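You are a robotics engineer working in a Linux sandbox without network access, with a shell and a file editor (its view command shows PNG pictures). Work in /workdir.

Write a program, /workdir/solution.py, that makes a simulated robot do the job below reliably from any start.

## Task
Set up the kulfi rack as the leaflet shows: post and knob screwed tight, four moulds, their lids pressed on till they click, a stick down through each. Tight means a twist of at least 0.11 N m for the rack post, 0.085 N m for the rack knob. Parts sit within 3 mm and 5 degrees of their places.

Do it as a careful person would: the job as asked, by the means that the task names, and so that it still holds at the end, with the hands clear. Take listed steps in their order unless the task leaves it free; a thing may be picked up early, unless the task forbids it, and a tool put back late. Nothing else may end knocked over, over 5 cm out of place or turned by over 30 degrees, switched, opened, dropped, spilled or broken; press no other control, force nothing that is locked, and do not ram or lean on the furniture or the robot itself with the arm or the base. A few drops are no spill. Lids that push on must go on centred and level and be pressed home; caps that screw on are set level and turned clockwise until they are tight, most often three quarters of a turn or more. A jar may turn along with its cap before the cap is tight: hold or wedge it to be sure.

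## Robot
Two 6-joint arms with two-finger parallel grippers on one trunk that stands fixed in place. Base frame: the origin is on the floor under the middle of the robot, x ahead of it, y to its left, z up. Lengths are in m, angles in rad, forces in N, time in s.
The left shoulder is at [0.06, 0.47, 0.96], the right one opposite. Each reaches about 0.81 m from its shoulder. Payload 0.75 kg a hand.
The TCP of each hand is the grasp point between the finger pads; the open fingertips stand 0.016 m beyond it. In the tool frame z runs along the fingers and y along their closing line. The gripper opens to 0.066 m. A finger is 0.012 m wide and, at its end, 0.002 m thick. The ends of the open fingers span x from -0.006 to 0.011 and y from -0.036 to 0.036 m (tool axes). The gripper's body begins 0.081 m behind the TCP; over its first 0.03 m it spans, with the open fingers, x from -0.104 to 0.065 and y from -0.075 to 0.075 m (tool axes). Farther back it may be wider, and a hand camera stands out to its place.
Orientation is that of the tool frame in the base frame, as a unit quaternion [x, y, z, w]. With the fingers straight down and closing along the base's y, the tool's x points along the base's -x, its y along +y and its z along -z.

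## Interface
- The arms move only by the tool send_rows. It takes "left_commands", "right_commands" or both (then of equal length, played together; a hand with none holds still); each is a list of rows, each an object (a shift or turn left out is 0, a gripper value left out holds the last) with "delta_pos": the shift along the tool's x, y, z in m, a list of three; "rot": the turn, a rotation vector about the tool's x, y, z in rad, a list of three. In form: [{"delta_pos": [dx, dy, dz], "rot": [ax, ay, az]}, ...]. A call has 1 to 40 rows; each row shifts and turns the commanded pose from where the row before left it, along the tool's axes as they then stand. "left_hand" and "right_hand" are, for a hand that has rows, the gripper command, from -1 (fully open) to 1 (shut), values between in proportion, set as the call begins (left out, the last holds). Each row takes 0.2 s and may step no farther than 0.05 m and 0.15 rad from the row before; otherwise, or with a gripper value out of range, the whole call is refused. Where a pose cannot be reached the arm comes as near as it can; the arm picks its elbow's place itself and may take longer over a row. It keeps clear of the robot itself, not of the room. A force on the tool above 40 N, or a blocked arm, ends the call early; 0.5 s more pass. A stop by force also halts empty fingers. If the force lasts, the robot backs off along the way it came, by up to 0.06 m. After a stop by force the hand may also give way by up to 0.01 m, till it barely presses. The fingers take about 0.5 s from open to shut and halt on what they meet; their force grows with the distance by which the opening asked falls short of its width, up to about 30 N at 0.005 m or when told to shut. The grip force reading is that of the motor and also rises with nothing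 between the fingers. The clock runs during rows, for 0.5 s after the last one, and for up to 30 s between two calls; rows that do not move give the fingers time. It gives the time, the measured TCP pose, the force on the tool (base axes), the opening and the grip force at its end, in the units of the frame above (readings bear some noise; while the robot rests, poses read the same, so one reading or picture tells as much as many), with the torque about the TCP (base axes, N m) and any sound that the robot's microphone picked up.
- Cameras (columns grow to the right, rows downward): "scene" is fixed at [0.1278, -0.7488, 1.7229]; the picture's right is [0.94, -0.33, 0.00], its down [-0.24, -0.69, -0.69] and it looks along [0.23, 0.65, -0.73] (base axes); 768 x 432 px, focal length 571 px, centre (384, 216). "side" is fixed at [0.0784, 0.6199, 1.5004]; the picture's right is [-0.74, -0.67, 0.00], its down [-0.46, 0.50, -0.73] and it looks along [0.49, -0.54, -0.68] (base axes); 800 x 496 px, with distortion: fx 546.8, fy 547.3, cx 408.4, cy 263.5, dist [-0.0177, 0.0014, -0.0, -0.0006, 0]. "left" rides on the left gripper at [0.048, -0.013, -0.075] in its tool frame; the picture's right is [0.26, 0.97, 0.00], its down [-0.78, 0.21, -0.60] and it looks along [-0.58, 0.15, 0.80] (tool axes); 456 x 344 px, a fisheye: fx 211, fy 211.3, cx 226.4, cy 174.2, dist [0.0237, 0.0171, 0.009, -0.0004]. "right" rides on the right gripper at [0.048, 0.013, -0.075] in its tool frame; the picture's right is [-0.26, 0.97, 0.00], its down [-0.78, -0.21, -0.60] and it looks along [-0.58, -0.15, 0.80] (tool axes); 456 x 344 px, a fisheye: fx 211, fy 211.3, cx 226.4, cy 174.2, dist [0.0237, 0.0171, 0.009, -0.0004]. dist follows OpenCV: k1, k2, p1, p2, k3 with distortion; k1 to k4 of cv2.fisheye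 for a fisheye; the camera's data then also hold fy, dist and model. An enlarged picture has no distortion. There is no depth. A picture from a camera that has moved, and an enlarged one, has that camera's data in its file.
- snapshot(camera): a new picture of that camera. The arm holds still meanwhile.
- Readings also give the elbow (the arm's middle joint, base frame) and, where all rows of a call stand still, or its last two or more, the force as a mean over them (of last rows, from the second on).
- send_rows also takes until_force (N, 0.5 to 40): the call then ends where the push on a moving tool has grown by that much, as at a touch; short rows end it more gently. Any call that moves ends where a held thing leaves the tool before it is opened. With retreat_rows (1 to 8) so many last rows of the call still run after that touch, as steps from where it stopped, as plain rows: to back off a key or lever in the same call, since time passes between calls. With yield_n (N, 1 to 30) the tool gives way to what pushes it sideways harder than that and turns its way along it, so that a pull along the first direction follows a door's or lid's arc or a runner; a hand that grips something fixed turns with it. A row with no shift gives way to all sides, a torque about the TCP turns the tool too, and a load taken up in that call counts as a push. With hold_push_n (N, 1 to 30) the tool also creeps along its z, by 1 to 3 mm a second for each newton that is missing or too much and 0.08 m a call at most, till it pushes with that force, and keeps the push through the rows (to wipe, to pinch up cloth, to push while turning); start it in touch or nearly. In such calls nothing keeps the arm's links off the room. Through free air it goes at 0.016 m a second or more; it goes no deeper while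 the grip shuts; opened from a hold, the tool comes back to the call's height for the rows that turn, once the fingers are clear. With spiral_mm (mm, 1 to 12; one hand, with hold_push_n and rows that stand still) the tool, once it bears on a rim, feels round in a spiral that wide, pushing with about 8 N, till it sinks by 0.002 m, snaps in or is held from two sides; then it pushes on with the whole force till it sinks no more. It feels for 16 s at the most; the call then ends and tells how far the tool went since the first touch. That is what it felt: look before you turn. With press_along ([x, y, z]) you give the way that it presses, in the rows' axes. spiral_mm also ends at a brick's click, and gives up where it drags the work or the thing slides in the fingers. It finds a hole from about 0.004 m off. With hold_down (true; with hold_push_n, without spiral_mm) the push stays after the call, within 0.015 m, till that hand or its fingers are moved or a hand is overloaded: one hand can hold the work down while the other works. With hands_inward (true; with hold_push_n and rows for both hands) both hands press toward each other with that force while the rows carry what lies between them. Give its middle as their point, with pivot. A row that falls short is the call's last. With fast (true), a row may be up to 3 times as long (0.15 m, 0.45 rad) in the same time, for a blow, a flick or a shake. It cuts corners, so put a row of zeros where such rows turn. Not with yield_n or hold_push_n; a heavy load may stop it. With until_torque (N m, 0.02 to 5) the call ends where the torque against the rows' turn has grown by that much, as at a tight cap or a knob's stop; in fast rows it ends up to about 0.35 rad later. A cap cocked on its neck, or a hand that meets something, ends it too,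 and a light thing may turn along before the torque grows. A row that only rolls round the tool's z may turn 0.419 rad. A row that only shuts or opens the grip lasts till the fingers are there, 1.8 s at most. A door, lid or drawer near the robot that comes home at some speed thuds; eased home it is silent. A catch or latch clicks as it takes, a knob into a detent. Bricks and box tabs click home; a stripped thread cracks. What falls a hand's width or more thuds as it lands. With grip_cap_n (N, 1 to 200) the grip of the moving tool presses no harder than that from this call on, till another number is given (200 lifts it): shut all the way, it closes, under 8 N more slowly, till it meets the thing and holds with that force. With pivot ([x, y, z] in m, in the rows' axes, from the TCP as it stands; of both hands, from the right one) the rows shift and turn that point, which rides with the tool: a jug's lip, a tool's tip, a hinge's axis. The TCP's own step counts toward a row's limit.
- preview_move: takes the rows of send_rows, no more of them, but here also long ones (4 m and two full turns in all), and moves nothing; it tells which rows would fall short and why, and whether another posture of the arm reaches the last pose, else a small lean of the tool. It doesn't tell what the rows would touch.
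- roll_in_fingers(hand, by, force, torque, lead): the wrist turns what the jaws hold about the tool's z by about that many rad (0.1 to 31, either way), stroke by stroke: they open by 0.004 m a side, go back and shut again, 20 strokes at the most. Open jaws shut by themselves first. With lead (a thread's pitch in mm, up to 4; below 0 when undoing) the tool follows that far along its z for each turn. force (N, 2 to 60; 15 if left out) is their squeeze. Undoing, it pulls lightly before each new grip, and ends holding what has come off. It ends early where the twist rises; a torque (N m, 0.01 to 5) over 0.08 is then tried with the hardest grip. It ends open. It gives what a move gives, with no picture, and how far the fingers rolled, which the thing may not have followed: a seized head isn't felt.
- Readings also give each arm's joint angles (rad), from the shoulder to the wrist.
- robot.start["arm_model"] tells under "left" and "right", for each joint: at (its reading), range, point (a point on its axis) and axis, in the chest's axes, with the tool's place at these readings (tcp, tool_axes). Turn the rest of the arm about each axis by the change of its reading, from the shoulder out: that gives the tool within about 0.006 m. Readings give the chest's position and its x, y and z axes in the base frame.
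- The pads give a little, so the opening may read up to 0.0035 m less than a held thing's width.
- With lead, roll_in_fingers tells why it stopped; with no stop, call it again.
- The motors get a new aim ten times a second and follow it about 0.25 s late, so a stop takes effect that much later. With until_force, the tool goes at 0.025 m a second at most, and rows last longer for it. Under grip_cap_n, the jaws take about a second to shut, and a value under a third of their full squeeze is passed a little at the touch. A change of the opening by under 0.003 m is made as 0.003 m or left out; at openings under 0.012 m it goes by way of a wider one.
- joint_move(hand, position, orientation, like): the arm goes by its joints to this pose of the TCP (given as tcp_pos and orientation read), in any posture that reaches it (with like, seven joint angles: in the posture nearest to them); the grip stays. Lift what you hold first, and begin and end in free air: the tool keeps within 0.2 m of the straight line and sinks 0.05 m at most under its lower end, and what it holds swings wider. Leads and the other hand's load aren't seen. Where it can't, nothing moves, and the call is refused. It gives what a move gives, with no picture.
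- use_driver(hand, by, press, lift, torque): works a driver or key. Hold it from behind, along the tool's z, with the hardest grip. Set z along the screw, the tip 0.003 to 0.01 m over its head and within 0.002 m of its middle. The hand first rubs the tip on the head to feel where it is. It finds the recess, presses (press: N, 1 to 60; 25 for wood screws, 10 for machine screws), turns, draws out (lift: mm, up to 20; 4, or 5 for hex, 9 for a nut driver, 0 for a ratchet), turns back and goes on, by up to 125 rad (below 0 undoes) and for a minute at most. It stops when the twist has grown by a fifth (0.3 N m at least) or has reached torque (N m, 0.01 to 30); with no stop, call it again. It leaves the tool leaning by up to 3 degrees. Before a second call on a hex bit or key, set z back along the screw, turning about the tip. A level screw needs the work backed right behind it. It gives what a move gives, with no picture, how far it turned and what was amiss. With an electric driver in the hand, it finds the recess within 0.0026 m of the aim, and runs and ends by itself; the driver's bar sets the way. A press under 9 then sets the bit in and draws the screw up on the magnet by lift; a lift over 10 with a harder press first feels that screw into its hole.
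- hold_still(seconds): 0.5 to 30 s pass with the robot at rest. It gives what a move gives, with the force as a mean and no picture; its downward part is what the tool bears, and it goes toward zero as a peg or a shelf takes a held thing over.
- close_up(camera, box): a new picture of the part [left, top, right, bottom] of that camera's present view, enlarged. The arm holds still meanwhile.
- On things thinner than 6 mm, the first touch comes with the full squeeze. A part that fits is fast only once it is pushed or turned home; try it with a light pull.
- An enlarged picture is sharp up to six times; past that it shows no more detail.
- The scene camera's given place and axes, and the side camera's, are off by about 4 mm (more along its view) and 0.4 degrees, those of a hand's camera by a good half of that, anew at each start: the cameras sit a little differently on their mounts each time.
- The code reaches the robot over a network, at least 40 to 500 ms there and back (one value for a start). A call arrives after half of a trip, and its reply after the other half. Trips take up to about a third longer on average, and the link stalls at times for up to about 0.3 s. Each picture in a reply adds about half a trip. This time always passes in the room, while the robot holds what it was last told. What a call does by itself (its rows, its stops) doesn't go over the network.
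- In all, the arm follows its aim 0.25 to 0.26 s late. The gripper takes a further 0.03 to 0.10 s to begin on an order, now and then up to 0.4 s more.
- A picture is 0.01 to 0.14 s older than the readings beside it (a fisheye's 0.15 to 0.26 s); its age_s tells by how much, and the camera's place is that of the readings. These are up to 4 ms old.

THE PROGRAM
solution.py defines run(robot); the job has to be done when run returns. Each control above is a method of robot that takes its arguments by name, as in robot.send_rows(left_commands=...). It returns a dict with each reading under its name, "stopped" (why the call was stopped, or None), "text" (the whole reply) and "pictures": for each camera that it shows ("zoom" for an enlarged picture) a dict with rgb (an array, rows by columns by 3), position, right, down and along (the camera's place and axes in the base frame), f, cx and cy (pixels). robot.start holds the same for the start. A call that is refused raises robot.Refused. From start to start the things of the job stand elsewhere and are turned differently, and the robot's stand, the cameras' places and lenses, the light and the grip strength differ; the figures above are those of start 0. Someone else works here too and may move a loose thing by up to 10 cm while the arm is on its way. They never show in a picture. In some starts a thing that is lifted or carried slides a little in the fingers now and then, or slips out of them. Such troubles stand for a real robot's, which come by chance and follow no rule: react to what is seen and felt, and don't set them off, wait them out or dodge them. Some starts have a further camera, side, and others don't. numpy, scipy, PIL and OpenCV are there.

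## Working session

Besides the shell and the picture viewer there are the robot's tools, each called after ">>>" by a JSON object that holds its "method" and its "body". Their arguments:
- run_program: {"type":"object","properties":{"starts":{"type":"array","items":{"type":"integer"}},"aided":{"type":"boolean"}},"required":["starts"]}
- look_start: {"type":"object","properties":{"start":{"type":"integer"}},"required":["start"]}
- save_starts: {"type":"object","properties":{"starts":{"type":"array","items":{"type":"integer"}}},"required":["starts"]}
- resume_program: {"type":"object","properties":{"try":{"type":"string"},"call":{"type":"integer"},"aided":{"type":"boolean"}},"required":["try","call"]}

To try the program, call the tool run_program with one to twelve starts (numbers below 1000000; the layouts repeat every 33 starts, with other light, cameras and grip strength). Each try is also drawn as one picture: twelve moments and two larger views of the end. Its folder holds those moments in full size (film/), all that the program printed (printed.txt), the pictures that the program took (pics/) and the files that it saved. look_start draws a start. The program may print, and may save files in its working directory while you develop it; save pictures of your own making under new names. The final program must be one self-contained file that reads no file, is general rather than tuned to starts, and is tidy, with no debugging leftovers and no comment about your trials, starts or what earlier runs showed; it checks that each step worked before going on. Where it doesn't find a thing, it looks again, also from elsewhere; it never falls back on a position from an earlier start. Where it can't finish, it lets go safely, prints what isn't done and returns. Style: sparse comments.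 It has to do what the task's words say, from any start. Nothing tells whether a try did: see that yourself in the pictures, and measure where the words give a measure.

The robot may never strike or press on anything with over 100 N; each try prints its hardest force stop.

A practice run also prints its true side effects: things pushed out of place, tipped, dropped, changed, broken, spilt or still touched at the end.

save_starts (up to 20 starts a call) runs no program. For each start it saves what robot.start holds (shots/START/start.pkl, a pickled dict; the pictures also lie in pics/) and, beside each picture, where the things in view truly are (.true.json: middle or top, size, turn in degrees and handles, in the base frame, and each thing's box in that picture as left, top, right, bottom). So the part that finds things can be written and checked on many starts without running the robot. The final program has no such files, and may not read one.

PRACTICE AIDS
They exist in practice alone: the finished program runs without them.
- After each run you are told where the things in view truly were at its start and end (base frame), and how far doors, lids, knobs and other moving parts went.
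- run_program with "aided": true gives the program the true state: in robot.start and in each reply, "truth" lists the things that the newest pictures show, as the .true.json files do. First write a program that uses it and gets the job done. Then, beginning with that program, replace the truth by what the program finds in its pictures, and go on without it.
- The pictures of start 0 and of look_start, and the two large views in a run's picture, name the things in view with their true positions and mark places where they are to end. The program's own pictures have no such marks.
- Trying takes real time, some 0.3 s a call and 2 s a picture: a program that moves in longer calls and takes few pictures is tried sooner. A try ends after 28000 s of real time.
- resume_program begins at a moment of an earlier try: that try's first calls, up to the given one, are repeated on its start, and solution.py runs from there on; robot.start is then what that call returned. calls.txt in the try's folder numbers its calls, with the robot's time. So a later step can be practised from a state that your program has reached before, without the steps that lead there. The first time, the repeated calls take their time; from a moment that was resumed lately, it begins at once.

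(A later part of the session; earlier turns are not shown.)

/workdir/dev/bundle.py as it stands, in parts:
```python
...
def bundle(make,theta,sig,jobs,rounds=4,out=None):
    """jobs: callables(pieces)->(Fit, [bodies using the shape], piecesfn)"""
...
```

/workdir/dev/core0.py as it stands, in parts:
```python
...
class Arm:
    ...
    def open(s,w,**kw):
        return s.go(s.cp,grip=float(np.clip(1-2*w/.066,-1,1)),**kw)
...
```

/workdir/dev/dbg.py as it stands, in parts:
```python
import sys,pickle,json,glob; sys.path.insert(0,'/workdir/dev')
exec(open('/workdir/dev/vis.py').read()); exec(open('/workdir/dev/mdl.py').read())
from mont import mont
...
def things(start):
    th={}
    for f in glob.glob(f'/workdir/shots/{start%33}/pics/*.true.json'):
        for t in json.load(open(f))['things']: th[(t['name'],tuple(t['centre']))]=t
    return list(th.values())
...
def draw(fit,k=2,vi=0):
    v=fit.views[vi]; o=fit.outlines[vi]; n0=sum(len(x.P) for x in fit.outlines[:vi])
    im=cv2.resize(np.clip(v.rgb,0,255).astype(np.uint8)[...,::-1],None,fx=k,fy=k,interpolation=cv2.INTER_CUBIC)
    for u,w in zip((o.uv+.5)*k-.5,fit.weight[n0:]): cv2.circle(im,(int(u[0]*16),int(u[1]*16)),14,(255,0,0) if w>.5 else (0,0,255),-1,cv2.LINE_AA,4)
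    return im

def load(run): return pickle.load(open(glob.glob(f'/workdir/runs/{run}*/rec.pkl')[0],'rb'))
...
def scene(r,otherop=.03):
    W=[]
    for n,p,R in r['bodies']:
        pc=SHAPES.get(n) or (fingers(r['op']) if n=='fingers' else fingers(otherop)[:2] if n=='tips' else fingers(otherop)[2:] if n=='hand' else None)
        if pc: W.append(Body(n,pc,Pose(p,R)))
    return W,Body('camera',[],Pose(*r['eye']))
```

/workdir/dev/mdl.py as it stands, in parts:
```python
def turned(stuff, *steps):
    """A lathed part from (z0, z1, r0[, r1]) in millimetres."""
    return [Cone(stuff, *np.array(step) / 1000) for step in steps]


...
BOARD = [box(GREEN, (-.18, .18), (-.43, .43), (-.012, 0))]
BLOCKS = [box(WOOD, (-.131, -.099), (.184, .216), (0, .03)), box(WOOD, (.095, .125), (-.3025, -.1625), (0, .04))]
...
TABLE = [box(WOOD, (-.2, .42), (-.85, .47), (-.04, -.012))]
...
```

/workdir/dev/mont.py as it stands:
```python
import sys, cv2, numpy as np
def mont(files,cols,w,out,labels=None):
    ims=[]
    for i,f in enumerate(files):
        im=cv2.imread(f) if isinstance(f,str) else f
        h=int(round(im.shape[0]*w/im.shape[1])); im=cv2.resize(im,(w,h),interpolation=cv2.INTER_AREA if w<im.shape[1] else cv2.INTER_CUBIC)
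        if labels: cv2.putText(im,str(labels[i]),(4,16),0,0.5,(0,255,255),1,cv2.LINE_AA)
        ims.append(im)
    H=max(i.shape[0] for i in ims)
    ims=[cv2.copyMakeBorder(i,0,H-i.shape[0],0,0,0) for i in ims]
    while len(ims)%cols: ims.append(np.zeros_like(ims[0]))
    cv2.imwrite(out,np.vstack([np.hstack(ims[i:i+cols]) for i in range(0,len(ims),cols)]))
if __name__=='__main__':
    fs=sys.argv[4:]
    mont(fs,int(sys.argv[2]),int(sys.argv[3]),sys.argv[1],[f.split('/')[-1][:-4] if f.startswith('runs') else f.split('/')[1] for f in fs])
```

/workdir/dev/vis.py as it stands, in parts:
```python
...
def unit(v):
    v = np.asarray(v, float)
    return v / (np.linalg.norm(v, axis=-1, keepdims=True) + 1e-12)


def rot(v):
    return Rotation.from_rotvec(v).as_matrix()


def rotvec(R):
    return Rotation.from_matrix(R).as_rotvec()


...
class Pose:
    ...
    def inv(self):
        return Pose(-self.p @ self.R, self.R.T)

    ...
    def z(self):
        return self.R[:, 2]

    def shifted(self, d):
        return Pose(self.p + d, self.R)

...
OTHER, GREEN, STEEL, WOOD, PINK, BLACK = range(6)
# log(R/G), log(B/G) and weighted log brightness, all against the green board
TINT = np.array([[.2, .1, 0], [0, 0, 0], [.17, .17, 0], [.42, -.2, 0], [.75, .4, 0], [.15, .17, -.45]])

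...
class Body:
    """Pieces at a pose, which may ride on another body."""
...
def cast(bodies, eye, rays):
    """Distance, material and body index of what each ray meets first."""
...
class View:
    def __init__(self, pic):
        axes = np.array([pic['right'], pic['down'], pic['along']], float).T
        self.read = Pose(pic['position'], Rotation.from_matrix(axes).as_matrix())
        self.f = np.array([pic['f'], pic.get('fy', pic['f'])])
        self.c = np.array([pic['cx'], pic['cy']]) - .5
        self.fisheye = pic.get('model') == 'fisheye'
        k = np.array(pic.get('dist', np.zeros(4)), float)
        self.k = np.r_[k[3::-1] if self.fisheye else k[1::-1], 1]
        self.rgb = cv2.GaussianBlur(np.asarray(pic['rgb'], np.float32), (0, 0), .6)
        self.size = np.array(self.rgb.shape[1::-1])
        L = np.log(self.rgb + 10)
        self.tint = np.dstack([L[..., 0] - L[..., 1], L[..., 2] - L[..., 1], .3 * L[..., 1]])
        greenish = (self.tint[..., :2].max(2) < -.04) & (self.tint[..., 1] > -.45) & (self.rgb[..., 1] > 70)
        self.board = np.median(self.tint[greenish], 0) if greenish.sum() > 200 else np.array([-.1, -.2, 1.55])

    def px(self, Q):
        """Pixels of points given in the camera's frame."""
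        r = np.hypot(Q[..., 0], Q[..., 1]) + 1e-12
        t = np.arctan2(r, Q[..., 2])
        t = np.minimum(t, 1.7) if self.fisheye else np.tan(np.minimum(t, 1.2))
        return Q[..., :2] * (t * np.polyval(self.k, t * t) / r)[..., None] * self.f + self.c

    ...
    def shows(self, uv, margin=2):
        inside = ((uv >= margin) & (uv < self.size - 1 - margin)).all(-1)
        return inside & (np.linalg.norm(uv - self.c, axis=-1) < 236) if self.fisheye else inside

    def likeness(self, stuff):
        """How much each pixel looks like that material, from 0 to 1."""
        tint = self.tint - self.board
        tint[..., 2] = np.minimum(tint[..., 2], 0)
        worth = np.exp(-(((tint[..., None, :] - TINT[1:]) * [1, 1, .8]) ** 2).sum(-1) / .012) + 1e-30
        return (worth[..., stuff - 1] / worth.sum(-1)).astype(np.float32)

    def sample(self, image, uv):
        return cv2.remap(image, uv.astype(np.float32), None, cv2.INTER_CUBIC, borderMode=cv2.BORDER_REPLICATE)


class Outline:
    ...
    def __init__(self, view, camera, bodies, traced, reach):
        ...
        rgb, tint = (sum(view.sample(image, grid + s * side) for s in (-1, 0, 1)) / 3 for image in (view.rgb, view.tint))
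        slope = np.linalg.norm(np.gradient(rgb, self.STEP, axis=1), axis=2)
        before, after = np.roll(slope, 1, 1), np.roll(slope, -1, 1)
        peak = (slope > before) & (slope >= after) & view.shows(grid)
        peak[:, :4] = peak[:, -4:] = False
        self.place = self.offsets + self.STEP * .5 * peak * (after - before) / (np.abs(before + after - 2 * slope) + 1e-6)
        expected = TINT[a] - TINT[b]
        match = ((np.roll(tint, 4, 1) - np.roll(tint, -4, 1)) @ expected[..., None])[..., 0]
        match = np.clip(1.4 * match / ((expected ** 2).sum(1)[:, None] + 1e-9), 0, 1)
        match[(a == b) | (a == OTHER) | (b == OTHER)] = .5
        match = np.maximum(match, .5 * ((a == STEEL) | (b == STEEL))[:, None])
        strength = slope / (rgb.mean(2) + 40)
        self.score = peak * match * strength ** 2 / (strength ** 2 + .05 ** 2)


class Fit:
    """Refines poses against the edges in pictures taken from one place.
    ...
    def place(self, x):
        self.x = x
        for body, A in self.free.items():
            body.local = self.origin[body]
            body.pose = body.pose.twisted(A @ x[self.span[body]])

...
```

```bash
cd /workdir; python3 - <<'E'
s=open('dev/vis.py').read()
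s=s.replace("TINT = np.array([[.2, .1, 0], [0, 0, 0], [.17, .17, 0], [.42, -.2, 0], [.75, .4, 0], [.15, .17, -.45]])",
"TINT = np.array([[.15, .08, 0], [0, 0, 0], [.11, .11, 0], [.32, -.18, -.04], [.56, .29, -.04], [.11, .11, -.38]])")
s=s.replace("np.clip(1.4 * match /","np.clip(1.05 * match /")
s=s.replace("""        greenish = (self.tint[..., :2].max(2) < -.04) & (self.tint[..., 1] > -.45) & (self.rgb[..., 1] > 70)
""","""        greenish = (self.tint[..., :2] @ [1, .75] < -.13) & (self.tint[..., 0] < .03) & (self.rgb[..., 1] > 90)
""")
a=s.index("    def likeness"); b=s.index("    def sample(")
s=s[:a]+'''    def likeness(self, uv, stuff):
        """How much the picture looks like that material at these pixels, from 0 to 1."""
        u, v = np.clip(np.round(uv), 0, self.size - 1).astype(int).T
        tint = np.minimum(self.tint[v, u] - self.board, [1, 1, 0])
        worth = np.exp(-(((tint[:, None] - TINT[1:]) * [1, 1, .6]) ** 2).sum(2) / .005) + 1e-300
        return worth[:, stuff - 1] / worth.sum(1)

'''+s[b:]
s+='''

class Plan:
    """A grid over the bench, on which the colours in some sights (view, camera pose, bodies in the way) are gathered."""

    def __init__(self, sights, origin, xs, ys, cell=.003):
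        self.sights, self.cell, self.origin, self.layers = sights, cell, origin, {}
        self.grid = np.stack(np.meshgrid(np.arange(*xs, cell), np.arange(*ys, cell), [0.], indexing='ij'), -1)[:, :, 0]

    def layer(self, height, stuff):
        """The likeness to a material at that height, and whether it could be seen."""
        if (height, stuff) not in self.layers:
            P = self.origin @ (self.grid.reshape(-1, 3) + Z * height)
            total, weight = np.zeros((2, len(P)))
            for view, camera, bodies in self.sights:
                uv, far = view.px(camera.inv @ P), np.linalg.norm(P - camera.p, axis=1)
                i = np.flatnonzero(view.shows(uv))
                i = i[cast(bodies, camera.p, unit(P[i] - camera.p))[0] > far[i]]
                total[i] += view.likeness(uv[i], stuff) / far[i] ** 3
                weight[i] += 1 / far[i] ** 3
            self.layers[height, stuff] = [a.reshape(self.grid.shape[:2]).astype(np.float32)
                                          for a in (total / (weight + 1e-9), weight > 0)]
        return self.layers[height, stuff]

    def match(self, pieces, rest, heights, rim=.012):
        """How well a body that rests like this fits each cell: its cross-sections in its colour, a rim round them not."""
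        n = int((max(np.linalg.norm((rest @ piece.points)[:, :2], axis=1).max() for piece in pieces) + rim) / self.cell) + 1
        P = np.mgrid[-n:n + 1, -n:n + 1, :1].reshape(3, -1).T * self.cell
        score = 0
        for height in heights:
            gap = np.min([piece.gap(rest.inv @ (P + Z * height)) for piece in pieces], 0).reshape(2 * n + 1, -1)
            like, seen = self.layer(height, pieces[0].stuff)
            for sign, kernel in (1, gap < 0), (-1, (gap > .004) & (gap < rim)):
                a, b = (cv2.filter2D(image, -1, kernel / kernel.sum(), borderType=cv2.BORDER_CONSTANT) for image in (like, seen))
                score = score + sign * a / (np.maximum(b, 0) * .7 + .3) / len(heights)
        return score

    def best(self, pieces, rests, heights, count=1, rim=.012):
        """The best matches as (score, pose), no two of them in one place."""
        scores, found = np.array([self.match(pieces, rest, heights, rim) for rest in rests]), []
        for _ in range(count):
            k, i, j = np.unravel_index(scores.argmax(), scores.shape)
            found.append((scores[k, i, j], self.origin @ rests[k].shifted(self.grid[i, j])))
            scores[:, np.linalg.norm(self.grid - self.grid[i, j], axis=2) < .042] = -1
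        return found
'''
open('dev/vis.py','w').write(s)
E
cd dev; cat > k3.py <<'E'
from dbg import *
import time
for s in range(33):
    st=pickle.load(open(f'/workdir/shots/{s}/start.pkl','rb')); T=things(s); B=np.array([t for t in T if t['name']=='green parts board'][0]['centre'])
    t0=time.time(); views=[View(st['pictures'][c]) for c in ('scene','side') if c in st['pictures']]
    plan=Plan([(v,v.read,[]) for v in views],Pose(Z*.742),(.05,.85),(-.8,.7),.005)
    sc,pose=plan.best(BOARD,[Pose(Z*.001,rot(Z*a)) for a in np.arange(-.3,.31,.03)],[0],rim=.03)[0]
    board=Body('board',BOARD,Pose([*pose.p[:2],.742],pose.R)); blocks=Body('b',BLOCKS,carrier=board); table=Body('t',TABLE,carrier=board); e0=(board.pose.p-B)[:2]*1000
    for v in views:
        cam=Body('camera',[],v.read); f=Fit([v],cam,[board,blocks,table],{board:np.diag([.01,.01,1e-5,1e-5,1e-5,.02]),cam:np.diag([.002]*3+[.003]*3)},[board,blocks])
    print(s,len(views),round(sc,2),e0.round(),((board.pose.p-B)[:2]*1000).round(),rotvec(pose.R)[2].round(3),rotvec(board.pose.R)[2].round(3),np.round(f.seen(board),2),round(time.time()-t0,1))
E
python3 k3.py
```

```text
0 2 0.64 [-4.  0.] [ 8. -5.] -0.0 -0.005 [380.     0.59] 0.5
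1 2 0.72 [1. 0.] [-4.  1.] -0.0 0.002 [368.    0.8] 0.4
2 2 0.65 [-4.  0.] [ 4. -1.] -0.0 0.002 [375.     0.83] 0.5
3 2 0.62 [6. 0.] [13. 16.] -0.0 0.002 [361.     0.74] 0.5
4 2 0.71 [6. 0.] [-1. -2.] -0.0 0.003 [426.     0.87] 0.4
5 2 0.68 [-4.  5.] [-8. -0.] -0.0 0.001 [415.     0.79] 0.5
6 2 0.72 [-4.  0.] [-11.  -1.] -0.0 0.002 [437.     0.83] 0.5
7 2 0.67 [-4.  5.] [10. 11.] -0.0 -0.0 [309.     0.71] 0.4
8 2 0.71 [1. 5.] [1. 4.] -0.0 0.001 [356.     0.83] 0.5
9 2 0.65 [1. 0.] [10.  2.] -0.0 0.002 [357.     0.76] 0.4
10 2 0.69 [ 1. -5.] [-3.  1.] -0.0 0.002 [302.     0.65] 0.4
11 2 0.68 [6. 0.] [-2.  5.] -0.0 -0.001 [361.     0.81] 0.5
12 2 0.67 [-4. 10.] [-0.  6.] -0.0 0.002 [276.     0.78] 0.5
13 2 0.73 [1. 0.] [-1. -5.] -0.0 0.005 [328.     0.78] 0.5
14 2 0.63 [-4.  0.] [13. -9.] -0.0 0.001 [307.     0.47] 0.5
15 2 0.67 [1. 0.] [  8. -15.] -0.0 0.001 [313.     0.48] 0.5
16 2 0.67 [  1. -10.] [-4.  7.] -0.0 0.004 [385.    0.8] 0.5
17 2 0.6 [21. 15.] [11. -7.] -0.03 0.001 [306.     0.44] 0.4
18 2 0.76 [1. 5.] [-12.  -4.] -0.0 -0.001 [374.     0.88] 0.4
19 2 0.68 [ 1. -5.] [-11.  -1.] -0.0 0.004 [352.     0.83] 0.4
20 2 0.6 [1. 0.] [4. 5.] -0.0 0.0 [411.    0.4] 0.5
21 2 0.67 [1. 0.] [ 1. -3.] -0.0 -0.001 [315.     0.74] 0.4
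22 2 0.65 [-4.  0.] [16.  3.] -0.0 0.001 [439.     0.84] 0.5
23 2 0.66 [1. 0.] [8. 2.] -0.0 0.004 [354.     0.68] 0.4
24 2 0.68 [  1. -10.] [  5. -15.] -0.0 0.001 [360.     0.77] 0.4
25 2 0.73 [-4.  0.] [-11.   3.] -0.0 -0.002 [442.     0.88] 0.4
26 2 0.6 [-4. 10.] [  7. -17.] -0.0 -0.003 [311.    0.7] 0.4
27 2 0.7 [ 1. -5.] [ 16. -20.] -0.0 0.004 [235.     0.48] 0.4
28 2 0.72 [ 1. -5.] [-10.  -2.] -0.0 0.004 [453.     0.89] 0.5
29 2 0.68 [-4. 15.] [ -9. -10.] -0.0 0.004 [416.     0.83] 0.4
30 2 0.64 [1. 5.] [4. 4.] -0.0 0.003 [398.     0.55] 0.4
31 2 0.72 [1. 0.] [ 4. -1.] -0.0 -0.001 [439.     0.57] 0.5
32 2 0.71 [-4. 10.] [-4.  9.] -0.0 0.001 [316.     0.81] 0.4
```

```bash
cd /workdir; cat dev/bundle.py dev/s1.py; grep "^pic.*zoom" runs/020_start12/log.txt runs/020_start111/log.txt | cut -c10-170
```

```text
exec(open('/workdir/dev/dbg.py').read())
def bundle(make,theta,sig,jobs,rounds=4,out=None):
    """jobs: callables(pieces)->(Fit, [bodies using the shape], piecesfn)"""
    names=list(theta); th=np.array([theta[k] for k in names],float); sg=np.array([sig.get(k,sig['*']) for k in names]); th0=th.copy()
    for it in range(rounds):
        H=np.diag(1/sg**2); g=(th0-th)/sg**2; fits=[]
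        for job in jobs:
            f,bs=job(lambda t=th,**k:make(dict(zip(names,t)),**k)); fits.append(f)
            Js=[]
            for o in f.outlines:
                eye=f.camera.pose.p; J=np.zeros((len(o.P),len(th)))
                def pts(t):
                    L=[]
                    for i in f.traced:
                        b=f.bodies[i]; pcs=make(dict(zip(names,t)),**bs[b]) if b in bs else b.pieces
                        L.append(b.pose@joined([p.edges(b.pose.inv@eye) for p in pcs])[0])
                    return np.vstack(L)
                P0=pts(th)
                if len(P0)<=o.keep.max() or np.abs(P0[o.keep]-o.P).max()>.002: print('skip'); Js.append(J); continue
                for k in range(len(th)):
                    t=th.copy(); t[k]+=1e-5; P1=pts(t)
                    if P1.shape==P0.shape: J[:,k]=((P1-P0)[o.keep]*o.gain).sum(1)/1e-5
                Js.append(J)
            Js=np.vstack(Js); w=f.weight/1.**2; Jp=f.J
            A=(Jp.T*w)@Jp+np.eye(Jp.shape[1]); Bm=(Jp.T*w)@Js; K=np.linalg.solve(A,Bm)
            H+=(Js.T*w)@Js-Bm.T@K; g+=(Js.T*w)@f.miss-K.T@((Jp.T*w)@f.miss-f.x)
        th=th+np.linalg.solve(H,g)
    print({k:f'{v:.2f}±{s:.2f}' for k,v,s in zip(names,th,np.sqrt(np.diag(np.linalg.inv(H))))},[round(f.weight.mean(),2) for f in fits])
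    return fits
exec(open('/workdir/dev/bundle.py').read())
D=load('014')['rec']
def job(i,name,shift=(0,0,0),op=.0343,s=.0015):
    def j(mk):
        r=D[i]; W,cam=scene(r,op); b=[w for w in W if w.name==name][0]; b.pieces=mk(); b.pose=b.pose.shifted(shift)
        for w in W:
            if w.name in('tips','hand'): w.pose=w.pose.shifted(np.array(shift)*.3)
        return Fit([view(r)],cam,W,{b:np.diag([s,s,s]+[.004 if name=='post' else .02]*3)},[b]),{b:{}}
    return j
ims=[]
F=bundle(lambda t:turned(STEEL,(0,t['a'],t['rs']),(t['a'],t['b'],t['rs'],t['rh']),(t['b'],t['c'],t['rh']),(t['c'],100,t['rh'],t['rc']),(100,t['e'],t['rt']),(t['e'],t['f'],t['rt'],t['rp'])),
  dict(a=70,b=74,c=98,rs=6.5,rc=9.5,rh=10.7,rt=2.5,e=107.5,f=109,rp=1.5),{'*':1.5},[job(i,'post') for i in(13,17,23,40,42,46,38,39,45,51)]); ims+=[draw(F[4],1),draw(F[1],1)]
sh=(.003,-.006,0)
F=bundle(lambda t:turned(BLACK,(0,t['a'],t['rs']),(t['a'],t['b'],t['rh']),(t['b'],t['c'],t['rh'],t['rc']),(t['c'],30,t['rc'],3)),
  dict(a=14,b=25,c=28.5,rs=10,rh=18,rc=11),{'*':1.5},[job(i,'knob',sh) for i in(40,42,44)]+[job(i,'knob') for i in (34,35)]); ims+=[draw(F[1],1),draw(F[4],2)[:456,200:656]]
mont(ims,4,456,'/tmp/a.png')
start12/log.txt:pic 13 r zoom [0.3 0 -0.4] [0 -0.1 0] 297 0.71 (mould <[293.4 -52.1 939.8] z[0.005 0.007 1.0]> 48 0.46)
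start12/log.txt:pic 15 r zoom [-0.2 0 -0.1] [0 0 0] 294 0.74 (mould <[297.0 -50.7 930.3] z[0.004 -0.002 1.0]> 69 0.63)
start12/log.txt:pic 16 r zoom [-0.3 0.8 -0.2] [0 0.1 0.1] 806 0.63 (mould <[297.6 -50.4 838.3] z[-0.003 -0.013 1.0]> 211 0.57)
start12/log.txt:pic 23 l zoom [-0.9 -1 -0.6] [-0.1 -0.1 0.1] 555 0.54 (lid <[299.5 -50.3 869.5] z[-0.018 0.011 1.0]> 145 0.71)
start12/log.txt:pic 25 l zoom [-0.2 -0.4 -0.3] [0 0 0] 551 0.55 (lid <[298.4 -53.1 863.1] z[-0.016 0.019 1.0]> 142 0.68)
start12/log.txt:pic 27 l zoom [-0.1 -0.1 -0.2] [0 0 0] 562 0.57 (lid <[298.7 -52.7 858.6] z[-0.015 0.02 1.0]> 137 0.67)
start12/log.txt:pic 29 l zoom [-0.2 0 0] [0 0 0] 540 0.62 (lid <[298.6 -52.3 845.9] z[-0.016 0.02 1.0]> 143 0.72)
start12/log.txt:pic 30 l zoom [0.1 0.3 -0.1] [0 0 0] 539 0.59 (lid <[298.5 -51.5 843.3] z[-0.003 -0.003 1.0]> 139 0.69)
start12/log.txt:pic 31 l zoom [0.4 0.1 0] [0 0 0] 876 0.57 (lid <[297.2 -49.2 843.3] z[-0.0 -0.004 1.0]> 179 0.69)
start12/log.txt:pic 32 r zoom [-1.2 -1.1 0.4] [0 -0.1 0] 565 0.69 (rack <[335.1 -91.3 741.2] z[-0.001 0.003 1.0]> 279 0.74) (lid <[294.5 -51.6 844.6] z[0.014 0.0
start12/log.txt:pic 39 l zoom [0.7 -2 0.2] [0 0.1 0] 256 0.67 (stick <[295.1 -50.5 888.0] z[-0.025 -0.027 0.999]> 59 0.76)
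start12/log.txt:pic 41 l zoom [0.3 0 0.1] [0 0 0] 277 0.7 (stick <[295.1 -51.9 876.7] z[-0.006 -0.003 1.0]> 81 0.8)
start12/log.txt:pic 43 l zoom [-0.3 1.4 -0.1] [0 0 0] 275 0.71 (stick <[294.6 -52.3 860.0] z[-0.001 0.002 1.0]> 91 0.85)
start12/log.txt:pic 44 l zoom [-1.4 0.9 -0.7] [-0.1 -0.1 0.1] 1007 0.54
start12/log.txt:pic 45 l zoom [0.1 -0.1 0.2] [0 0 0] 978 0.58
start12/log.txt:pic 46 l zoom [0.1 -0.4 -0.2] [0 0 0] 935 0.5
start12/log.txt:pic 47 l zoom [-0.1 0.2 0] [0 0 0] 660 0.44 (stick <[294.8 -51.6 766.6] z[-0.0 -0.0 1.0]> 0 0)
start111/log.txt:pic 13 r zoom [0.2 -0.3 0.3] [0 0 0] 317 0.65 (mould <[297.1 -49.7 937.7] z[-0.005 -0.007 1.0]> 60 0.54)
start111/log.txt:pic 15 r zoom [0.1 -0.1 0.1] [0 0 0] 324 0.64 (mould <[297.4 -49.9 931.3] z[-0.007 -0.012 1.0]> 74 0.55)
start111/log.txt:pic 17 r zoom [0 0 0] [0 0 0] 336 0.65 (mould <[297.6 -50.4 926.7] z[-0.006 -0.016 1.0]> 88 0.57)
start111/log.txt:pic 19 r zoom [-0.1 -0.3 -0.2] [0 0 0] 349 0.63 (mould <[297.7 -50.8 922.7] z[-0.006 -0.018 1.0]> 100 0.56)
start111/log.txt:pic 20 r zoom [-0.1 0.5 -0.2] [0 0 0] 552 0.62 (mould <[296.1 -50.9 837.8] z[0.013 -0.032 0.999]> 150 0.65)
start111/log.txt:pic 27 l zoom [-0.3 -0.8 0.6] [0.1 0 0.1] 513 0.51 (lid <[296.1 -47.6 870.5] z[-0.001 -0.003 1.0]> 104 0.68)
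start111/log.txt:pic 29 l zoom [-0.2 -0.2 0.1] [0 0 0] 496 0.53 (lid <[296.5 -48.6 863.7] z[-0.002 -0.002 1.0]> 122 0.71)
start111/log.txt:pic 31 l zoom [0 -0.1 0] [0 0 0] 491 0.53 (lid <[297.3 -49.9 856.8] z[0.001 0.001 1.0]> 139 0.64)
start111/log.txt:pic 33 l zoom [-0.1 0.2 0] [0 0 0] 485 0.53 (lid <[297.0 -50.9 855.4] z[0.0 0.005 1.0]> 134 0.65)
start111/log.txt:pic 35 l zoom [-0.1 -0.1 0] [0 0 0] 437 0.59 (lid <[296.9 -50.3 847.1] z[-0.0 0.0 1.0]> 136 0.68)
start111/log.txt:pic 36 l zoom [-0.3 -0.9 0.3] [0 0 0] 417 0.52 (lid <[297.5 -48.6 844.0] z[0.004 0.003 1.0]> 133 0.64)
start111/log.txt:pic 37 l zoom [-0.2 0.2 0.1] [0 0 0] 784 0.55 (lid <[298.0 -50.4 843.9] z[0.001 -0.006 1.0]> 168 0.66)
start111/log.txt:pic 38 r zoom [0.7 0.4 -0.9] [0 0.1 0] 540 0.69 (rack <[335.8 -89.7 741.0] z[-0.001 0.001 1.0]> 62 0.79) (lid <[298.8 -52.0 842.6] z[0.0 0.003 1
start111/log.txt:pic 45 l zoom [1 -1.1 -0.5] [0 0 0] 255 0.67 (stick <[299.1 -50.9 885.1] z[0.003 -0.006 1.0]> 60 0.79)
start111/log.txt:pic 47 l zoom [0.3 -0.2 -0.3] [0 0 0] 271 0.7 (stick <[299.5 -50.1 878.9] z[0.001 -0.01 1.0]> 74 0.81)
start111/log.txt:pic 49 l zoom [0.4 -0.2 -0.1] [0 0 0] 278 0.73 (stick <[299.4 -51.2 868.2] z[0.005 -0.001 1.0]> 92 0.83)
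start111/log.txt:pic 51 l zoom [0 0.1 -0.1] [0 0 0] 279 0.73 (stick <[299.4 -51.2 868.3] z[0.007 -0.003 1.0]> 95 0.82)
start111/log.txt:pic 53 l zoom [0.1 -1.5 -0.1] [0 0 0] 272 0.73 (stick <[299.2 -51.5 860.3] z[0.004 -0.01 1.0]> 91 0.84)
start111/log.txt:pic 54 l zoom [-1.1 0.4 0.7] [0.1 0 0.2] 999 0.48
start111/log.txt:pic 55 l zoom [-0.6 0.7 0.3] [0 0 0] 993 0.49
start111/log.txt:pic 56 l zoom [-0.5 0.6 0.1] [0 0 0] 920 0.53
start111/log.txt:pic 57 l zoom [0.3 0.2 -0.1] [0 0 0] 621 0.49 (stick <[298.8 -52.0 764.6] z[-0.0 0.0 1.0]> 0 0)
```

```bash
cd /workdir; python3 dev/dbg.py 020_start12 '[13,16,23,29,31,32,41,46]' 4 456
```

```text
(no output)
```

View /tmp/a.png

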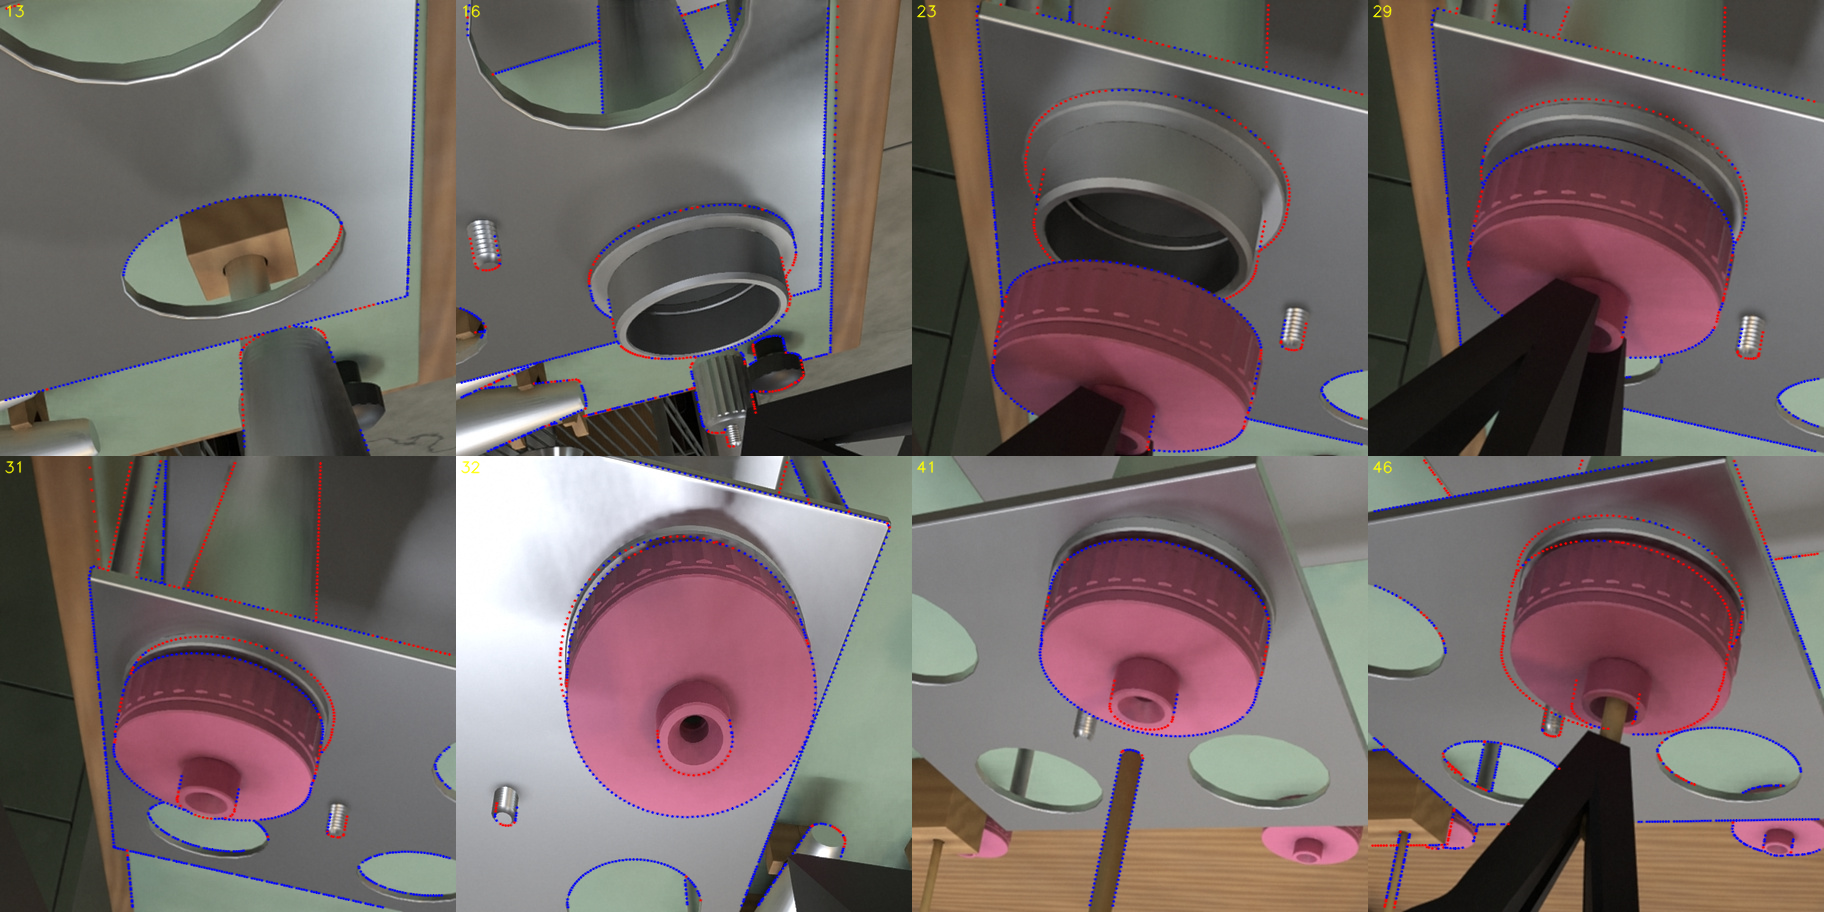

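```bash
cd /workdir/dev; cat > s2.py <<'E'
exec(open('/workdir/dev/bundle.py').read())
D={s:load(f'020_start{s}')['rec'] for s in (12,45,78,111)}
def job(r,name,op=.0137,s=.0015):
    def j(mk):
        W,cam=scene(r,op); b=min([w for w in W if w.name==name],key=lambda w:np.linalg.norm(w.pose.p-[.298,-.05,.85])); b.pieces=mk()
        return Fit([view(r)],cam,W,{b:np.diag([s,s,s]+[.015]*3)},[b]),{b:{}}
    return j
def near(r,name):
    return 'bodies' in r and r['zoom'] and any(n==name and np.linalg.norm(p[:2]-[.298,-.05])<.02 for n,p,R in r['bodies'])
L=[r for s in D for r in D[s] if near(r,'lid')]; M=[r for s in D for r in D[s] if near(r,'mould') and not near(r,'lid')]; print(len(L),len(M))
F=bundle(lambda t:turned(PINK,(0,t['a'],t['r'],t['r1']),(t['a'],t['b'],t['r2']),(t['b'],t['h'],t['rb'])),dict(a=10,b=13.8,h=22,r=25,r1=25,r2=24.6,rb=7.2),{'*':1.},[job(r,'lid') for r in L[::2]])
ims=[draw(f,1) for f in F[::6]][:4]
M+=[r for r in load('019')['rec'] if r['zoom'] and 'bodies' in r][-7:]
def jobm(r):
    def j(mk):
        W,cam=scene(r,.0423); b=min([w for w in W if w.name=='mould' and w.pose.z[2]>.9],key=lambda w:np.linalg.norm(view(r).px(cam.pose.inv@w.pose.p)-228)); b.pieces=mk()
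        return Fit([view(r)],cam,W,{b:np.diag([.0015]*3+[.015]*3)},[b]),{b:{}}
    return j
F=bundle(lambda t:turned(STEEL,(t['z0'],0,t['r0'],t['r1']),(0,t['a'],t['rf']),(t['a'],t['h'],t['rn'])),dict(z0=-83,r0=8.1,r1=20.8,a=2.7,rf=26,h=14,rn=22.1),{'*':1.},[jobm(r) for r in M])
ims+=[draw(f,1) for f in (F[0],F[2],F[-3],F[-4])]
mont(ims,4,456,'/tmp/a.png')
E
time python3 s2.py 2>&1 | grep -v skip
```

```text
61 14
{'a': '9.79±0.11', 'b': '14.08±0.05', 'h': '22.41±0.04', 'r': '25.33±0.03', 'r1': '25.31±0.03', 'r2': '24.94±0.03', 'rb': '7.34±0.02'} [np.float64(0.72), np.float64(0.68), np.float64(0.68), np.float64(0.7), np.float64(0.74), np.float64(0.75), np.float64(0.73), np.float64(0.64), np.float64(0.7), np.float64(0.71), np.float64(0.71), np.float64(0.71), np.float64(0.75), np.float64(0.74), np.float64(0.77), np.float64(0.69), np.float64(0.69), np.float64(0.72), np.float64(0.76), np.float64(0.73), np.float64(0.76), np.float64(0.74), np.float64(0.74), np.float64(0.68), np.float64(0.73), np.float64(0.74), np.float64(0.77), np.float64(0.79), np.float64(0.79), np.float64(0.76), np.float64(0.81)]
{'z0': '-82.69±0.31', 'r0': '8.10±1.00', 'r1': '20.77±0.06', 'a': '2.89±0.16', 'rf': '26.00±0.06', 'h': '14.60±0.14', 'rn': '21.89±0.05'} [np.float64(0.5), np.float64(0.66), np.float64(0.65), np.float64(0.55), np.float64(0.65), np.float64(0.64), np.float64(0.52), np.float64(0.58), np.float64(0.61), np.float64(0.54), np.float64(0.56), np.float64(0.6), np.float64(0.63), np.float64(0.69), np.float64(0.66), np.float64(0.63), np.float64(0.67), np.float64(0.71), np.float64(0.54), np.float64(0.54), np.float64(0.7)]
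real	0m17.386s
user	0m32.236s
sys	0m0.495s
```

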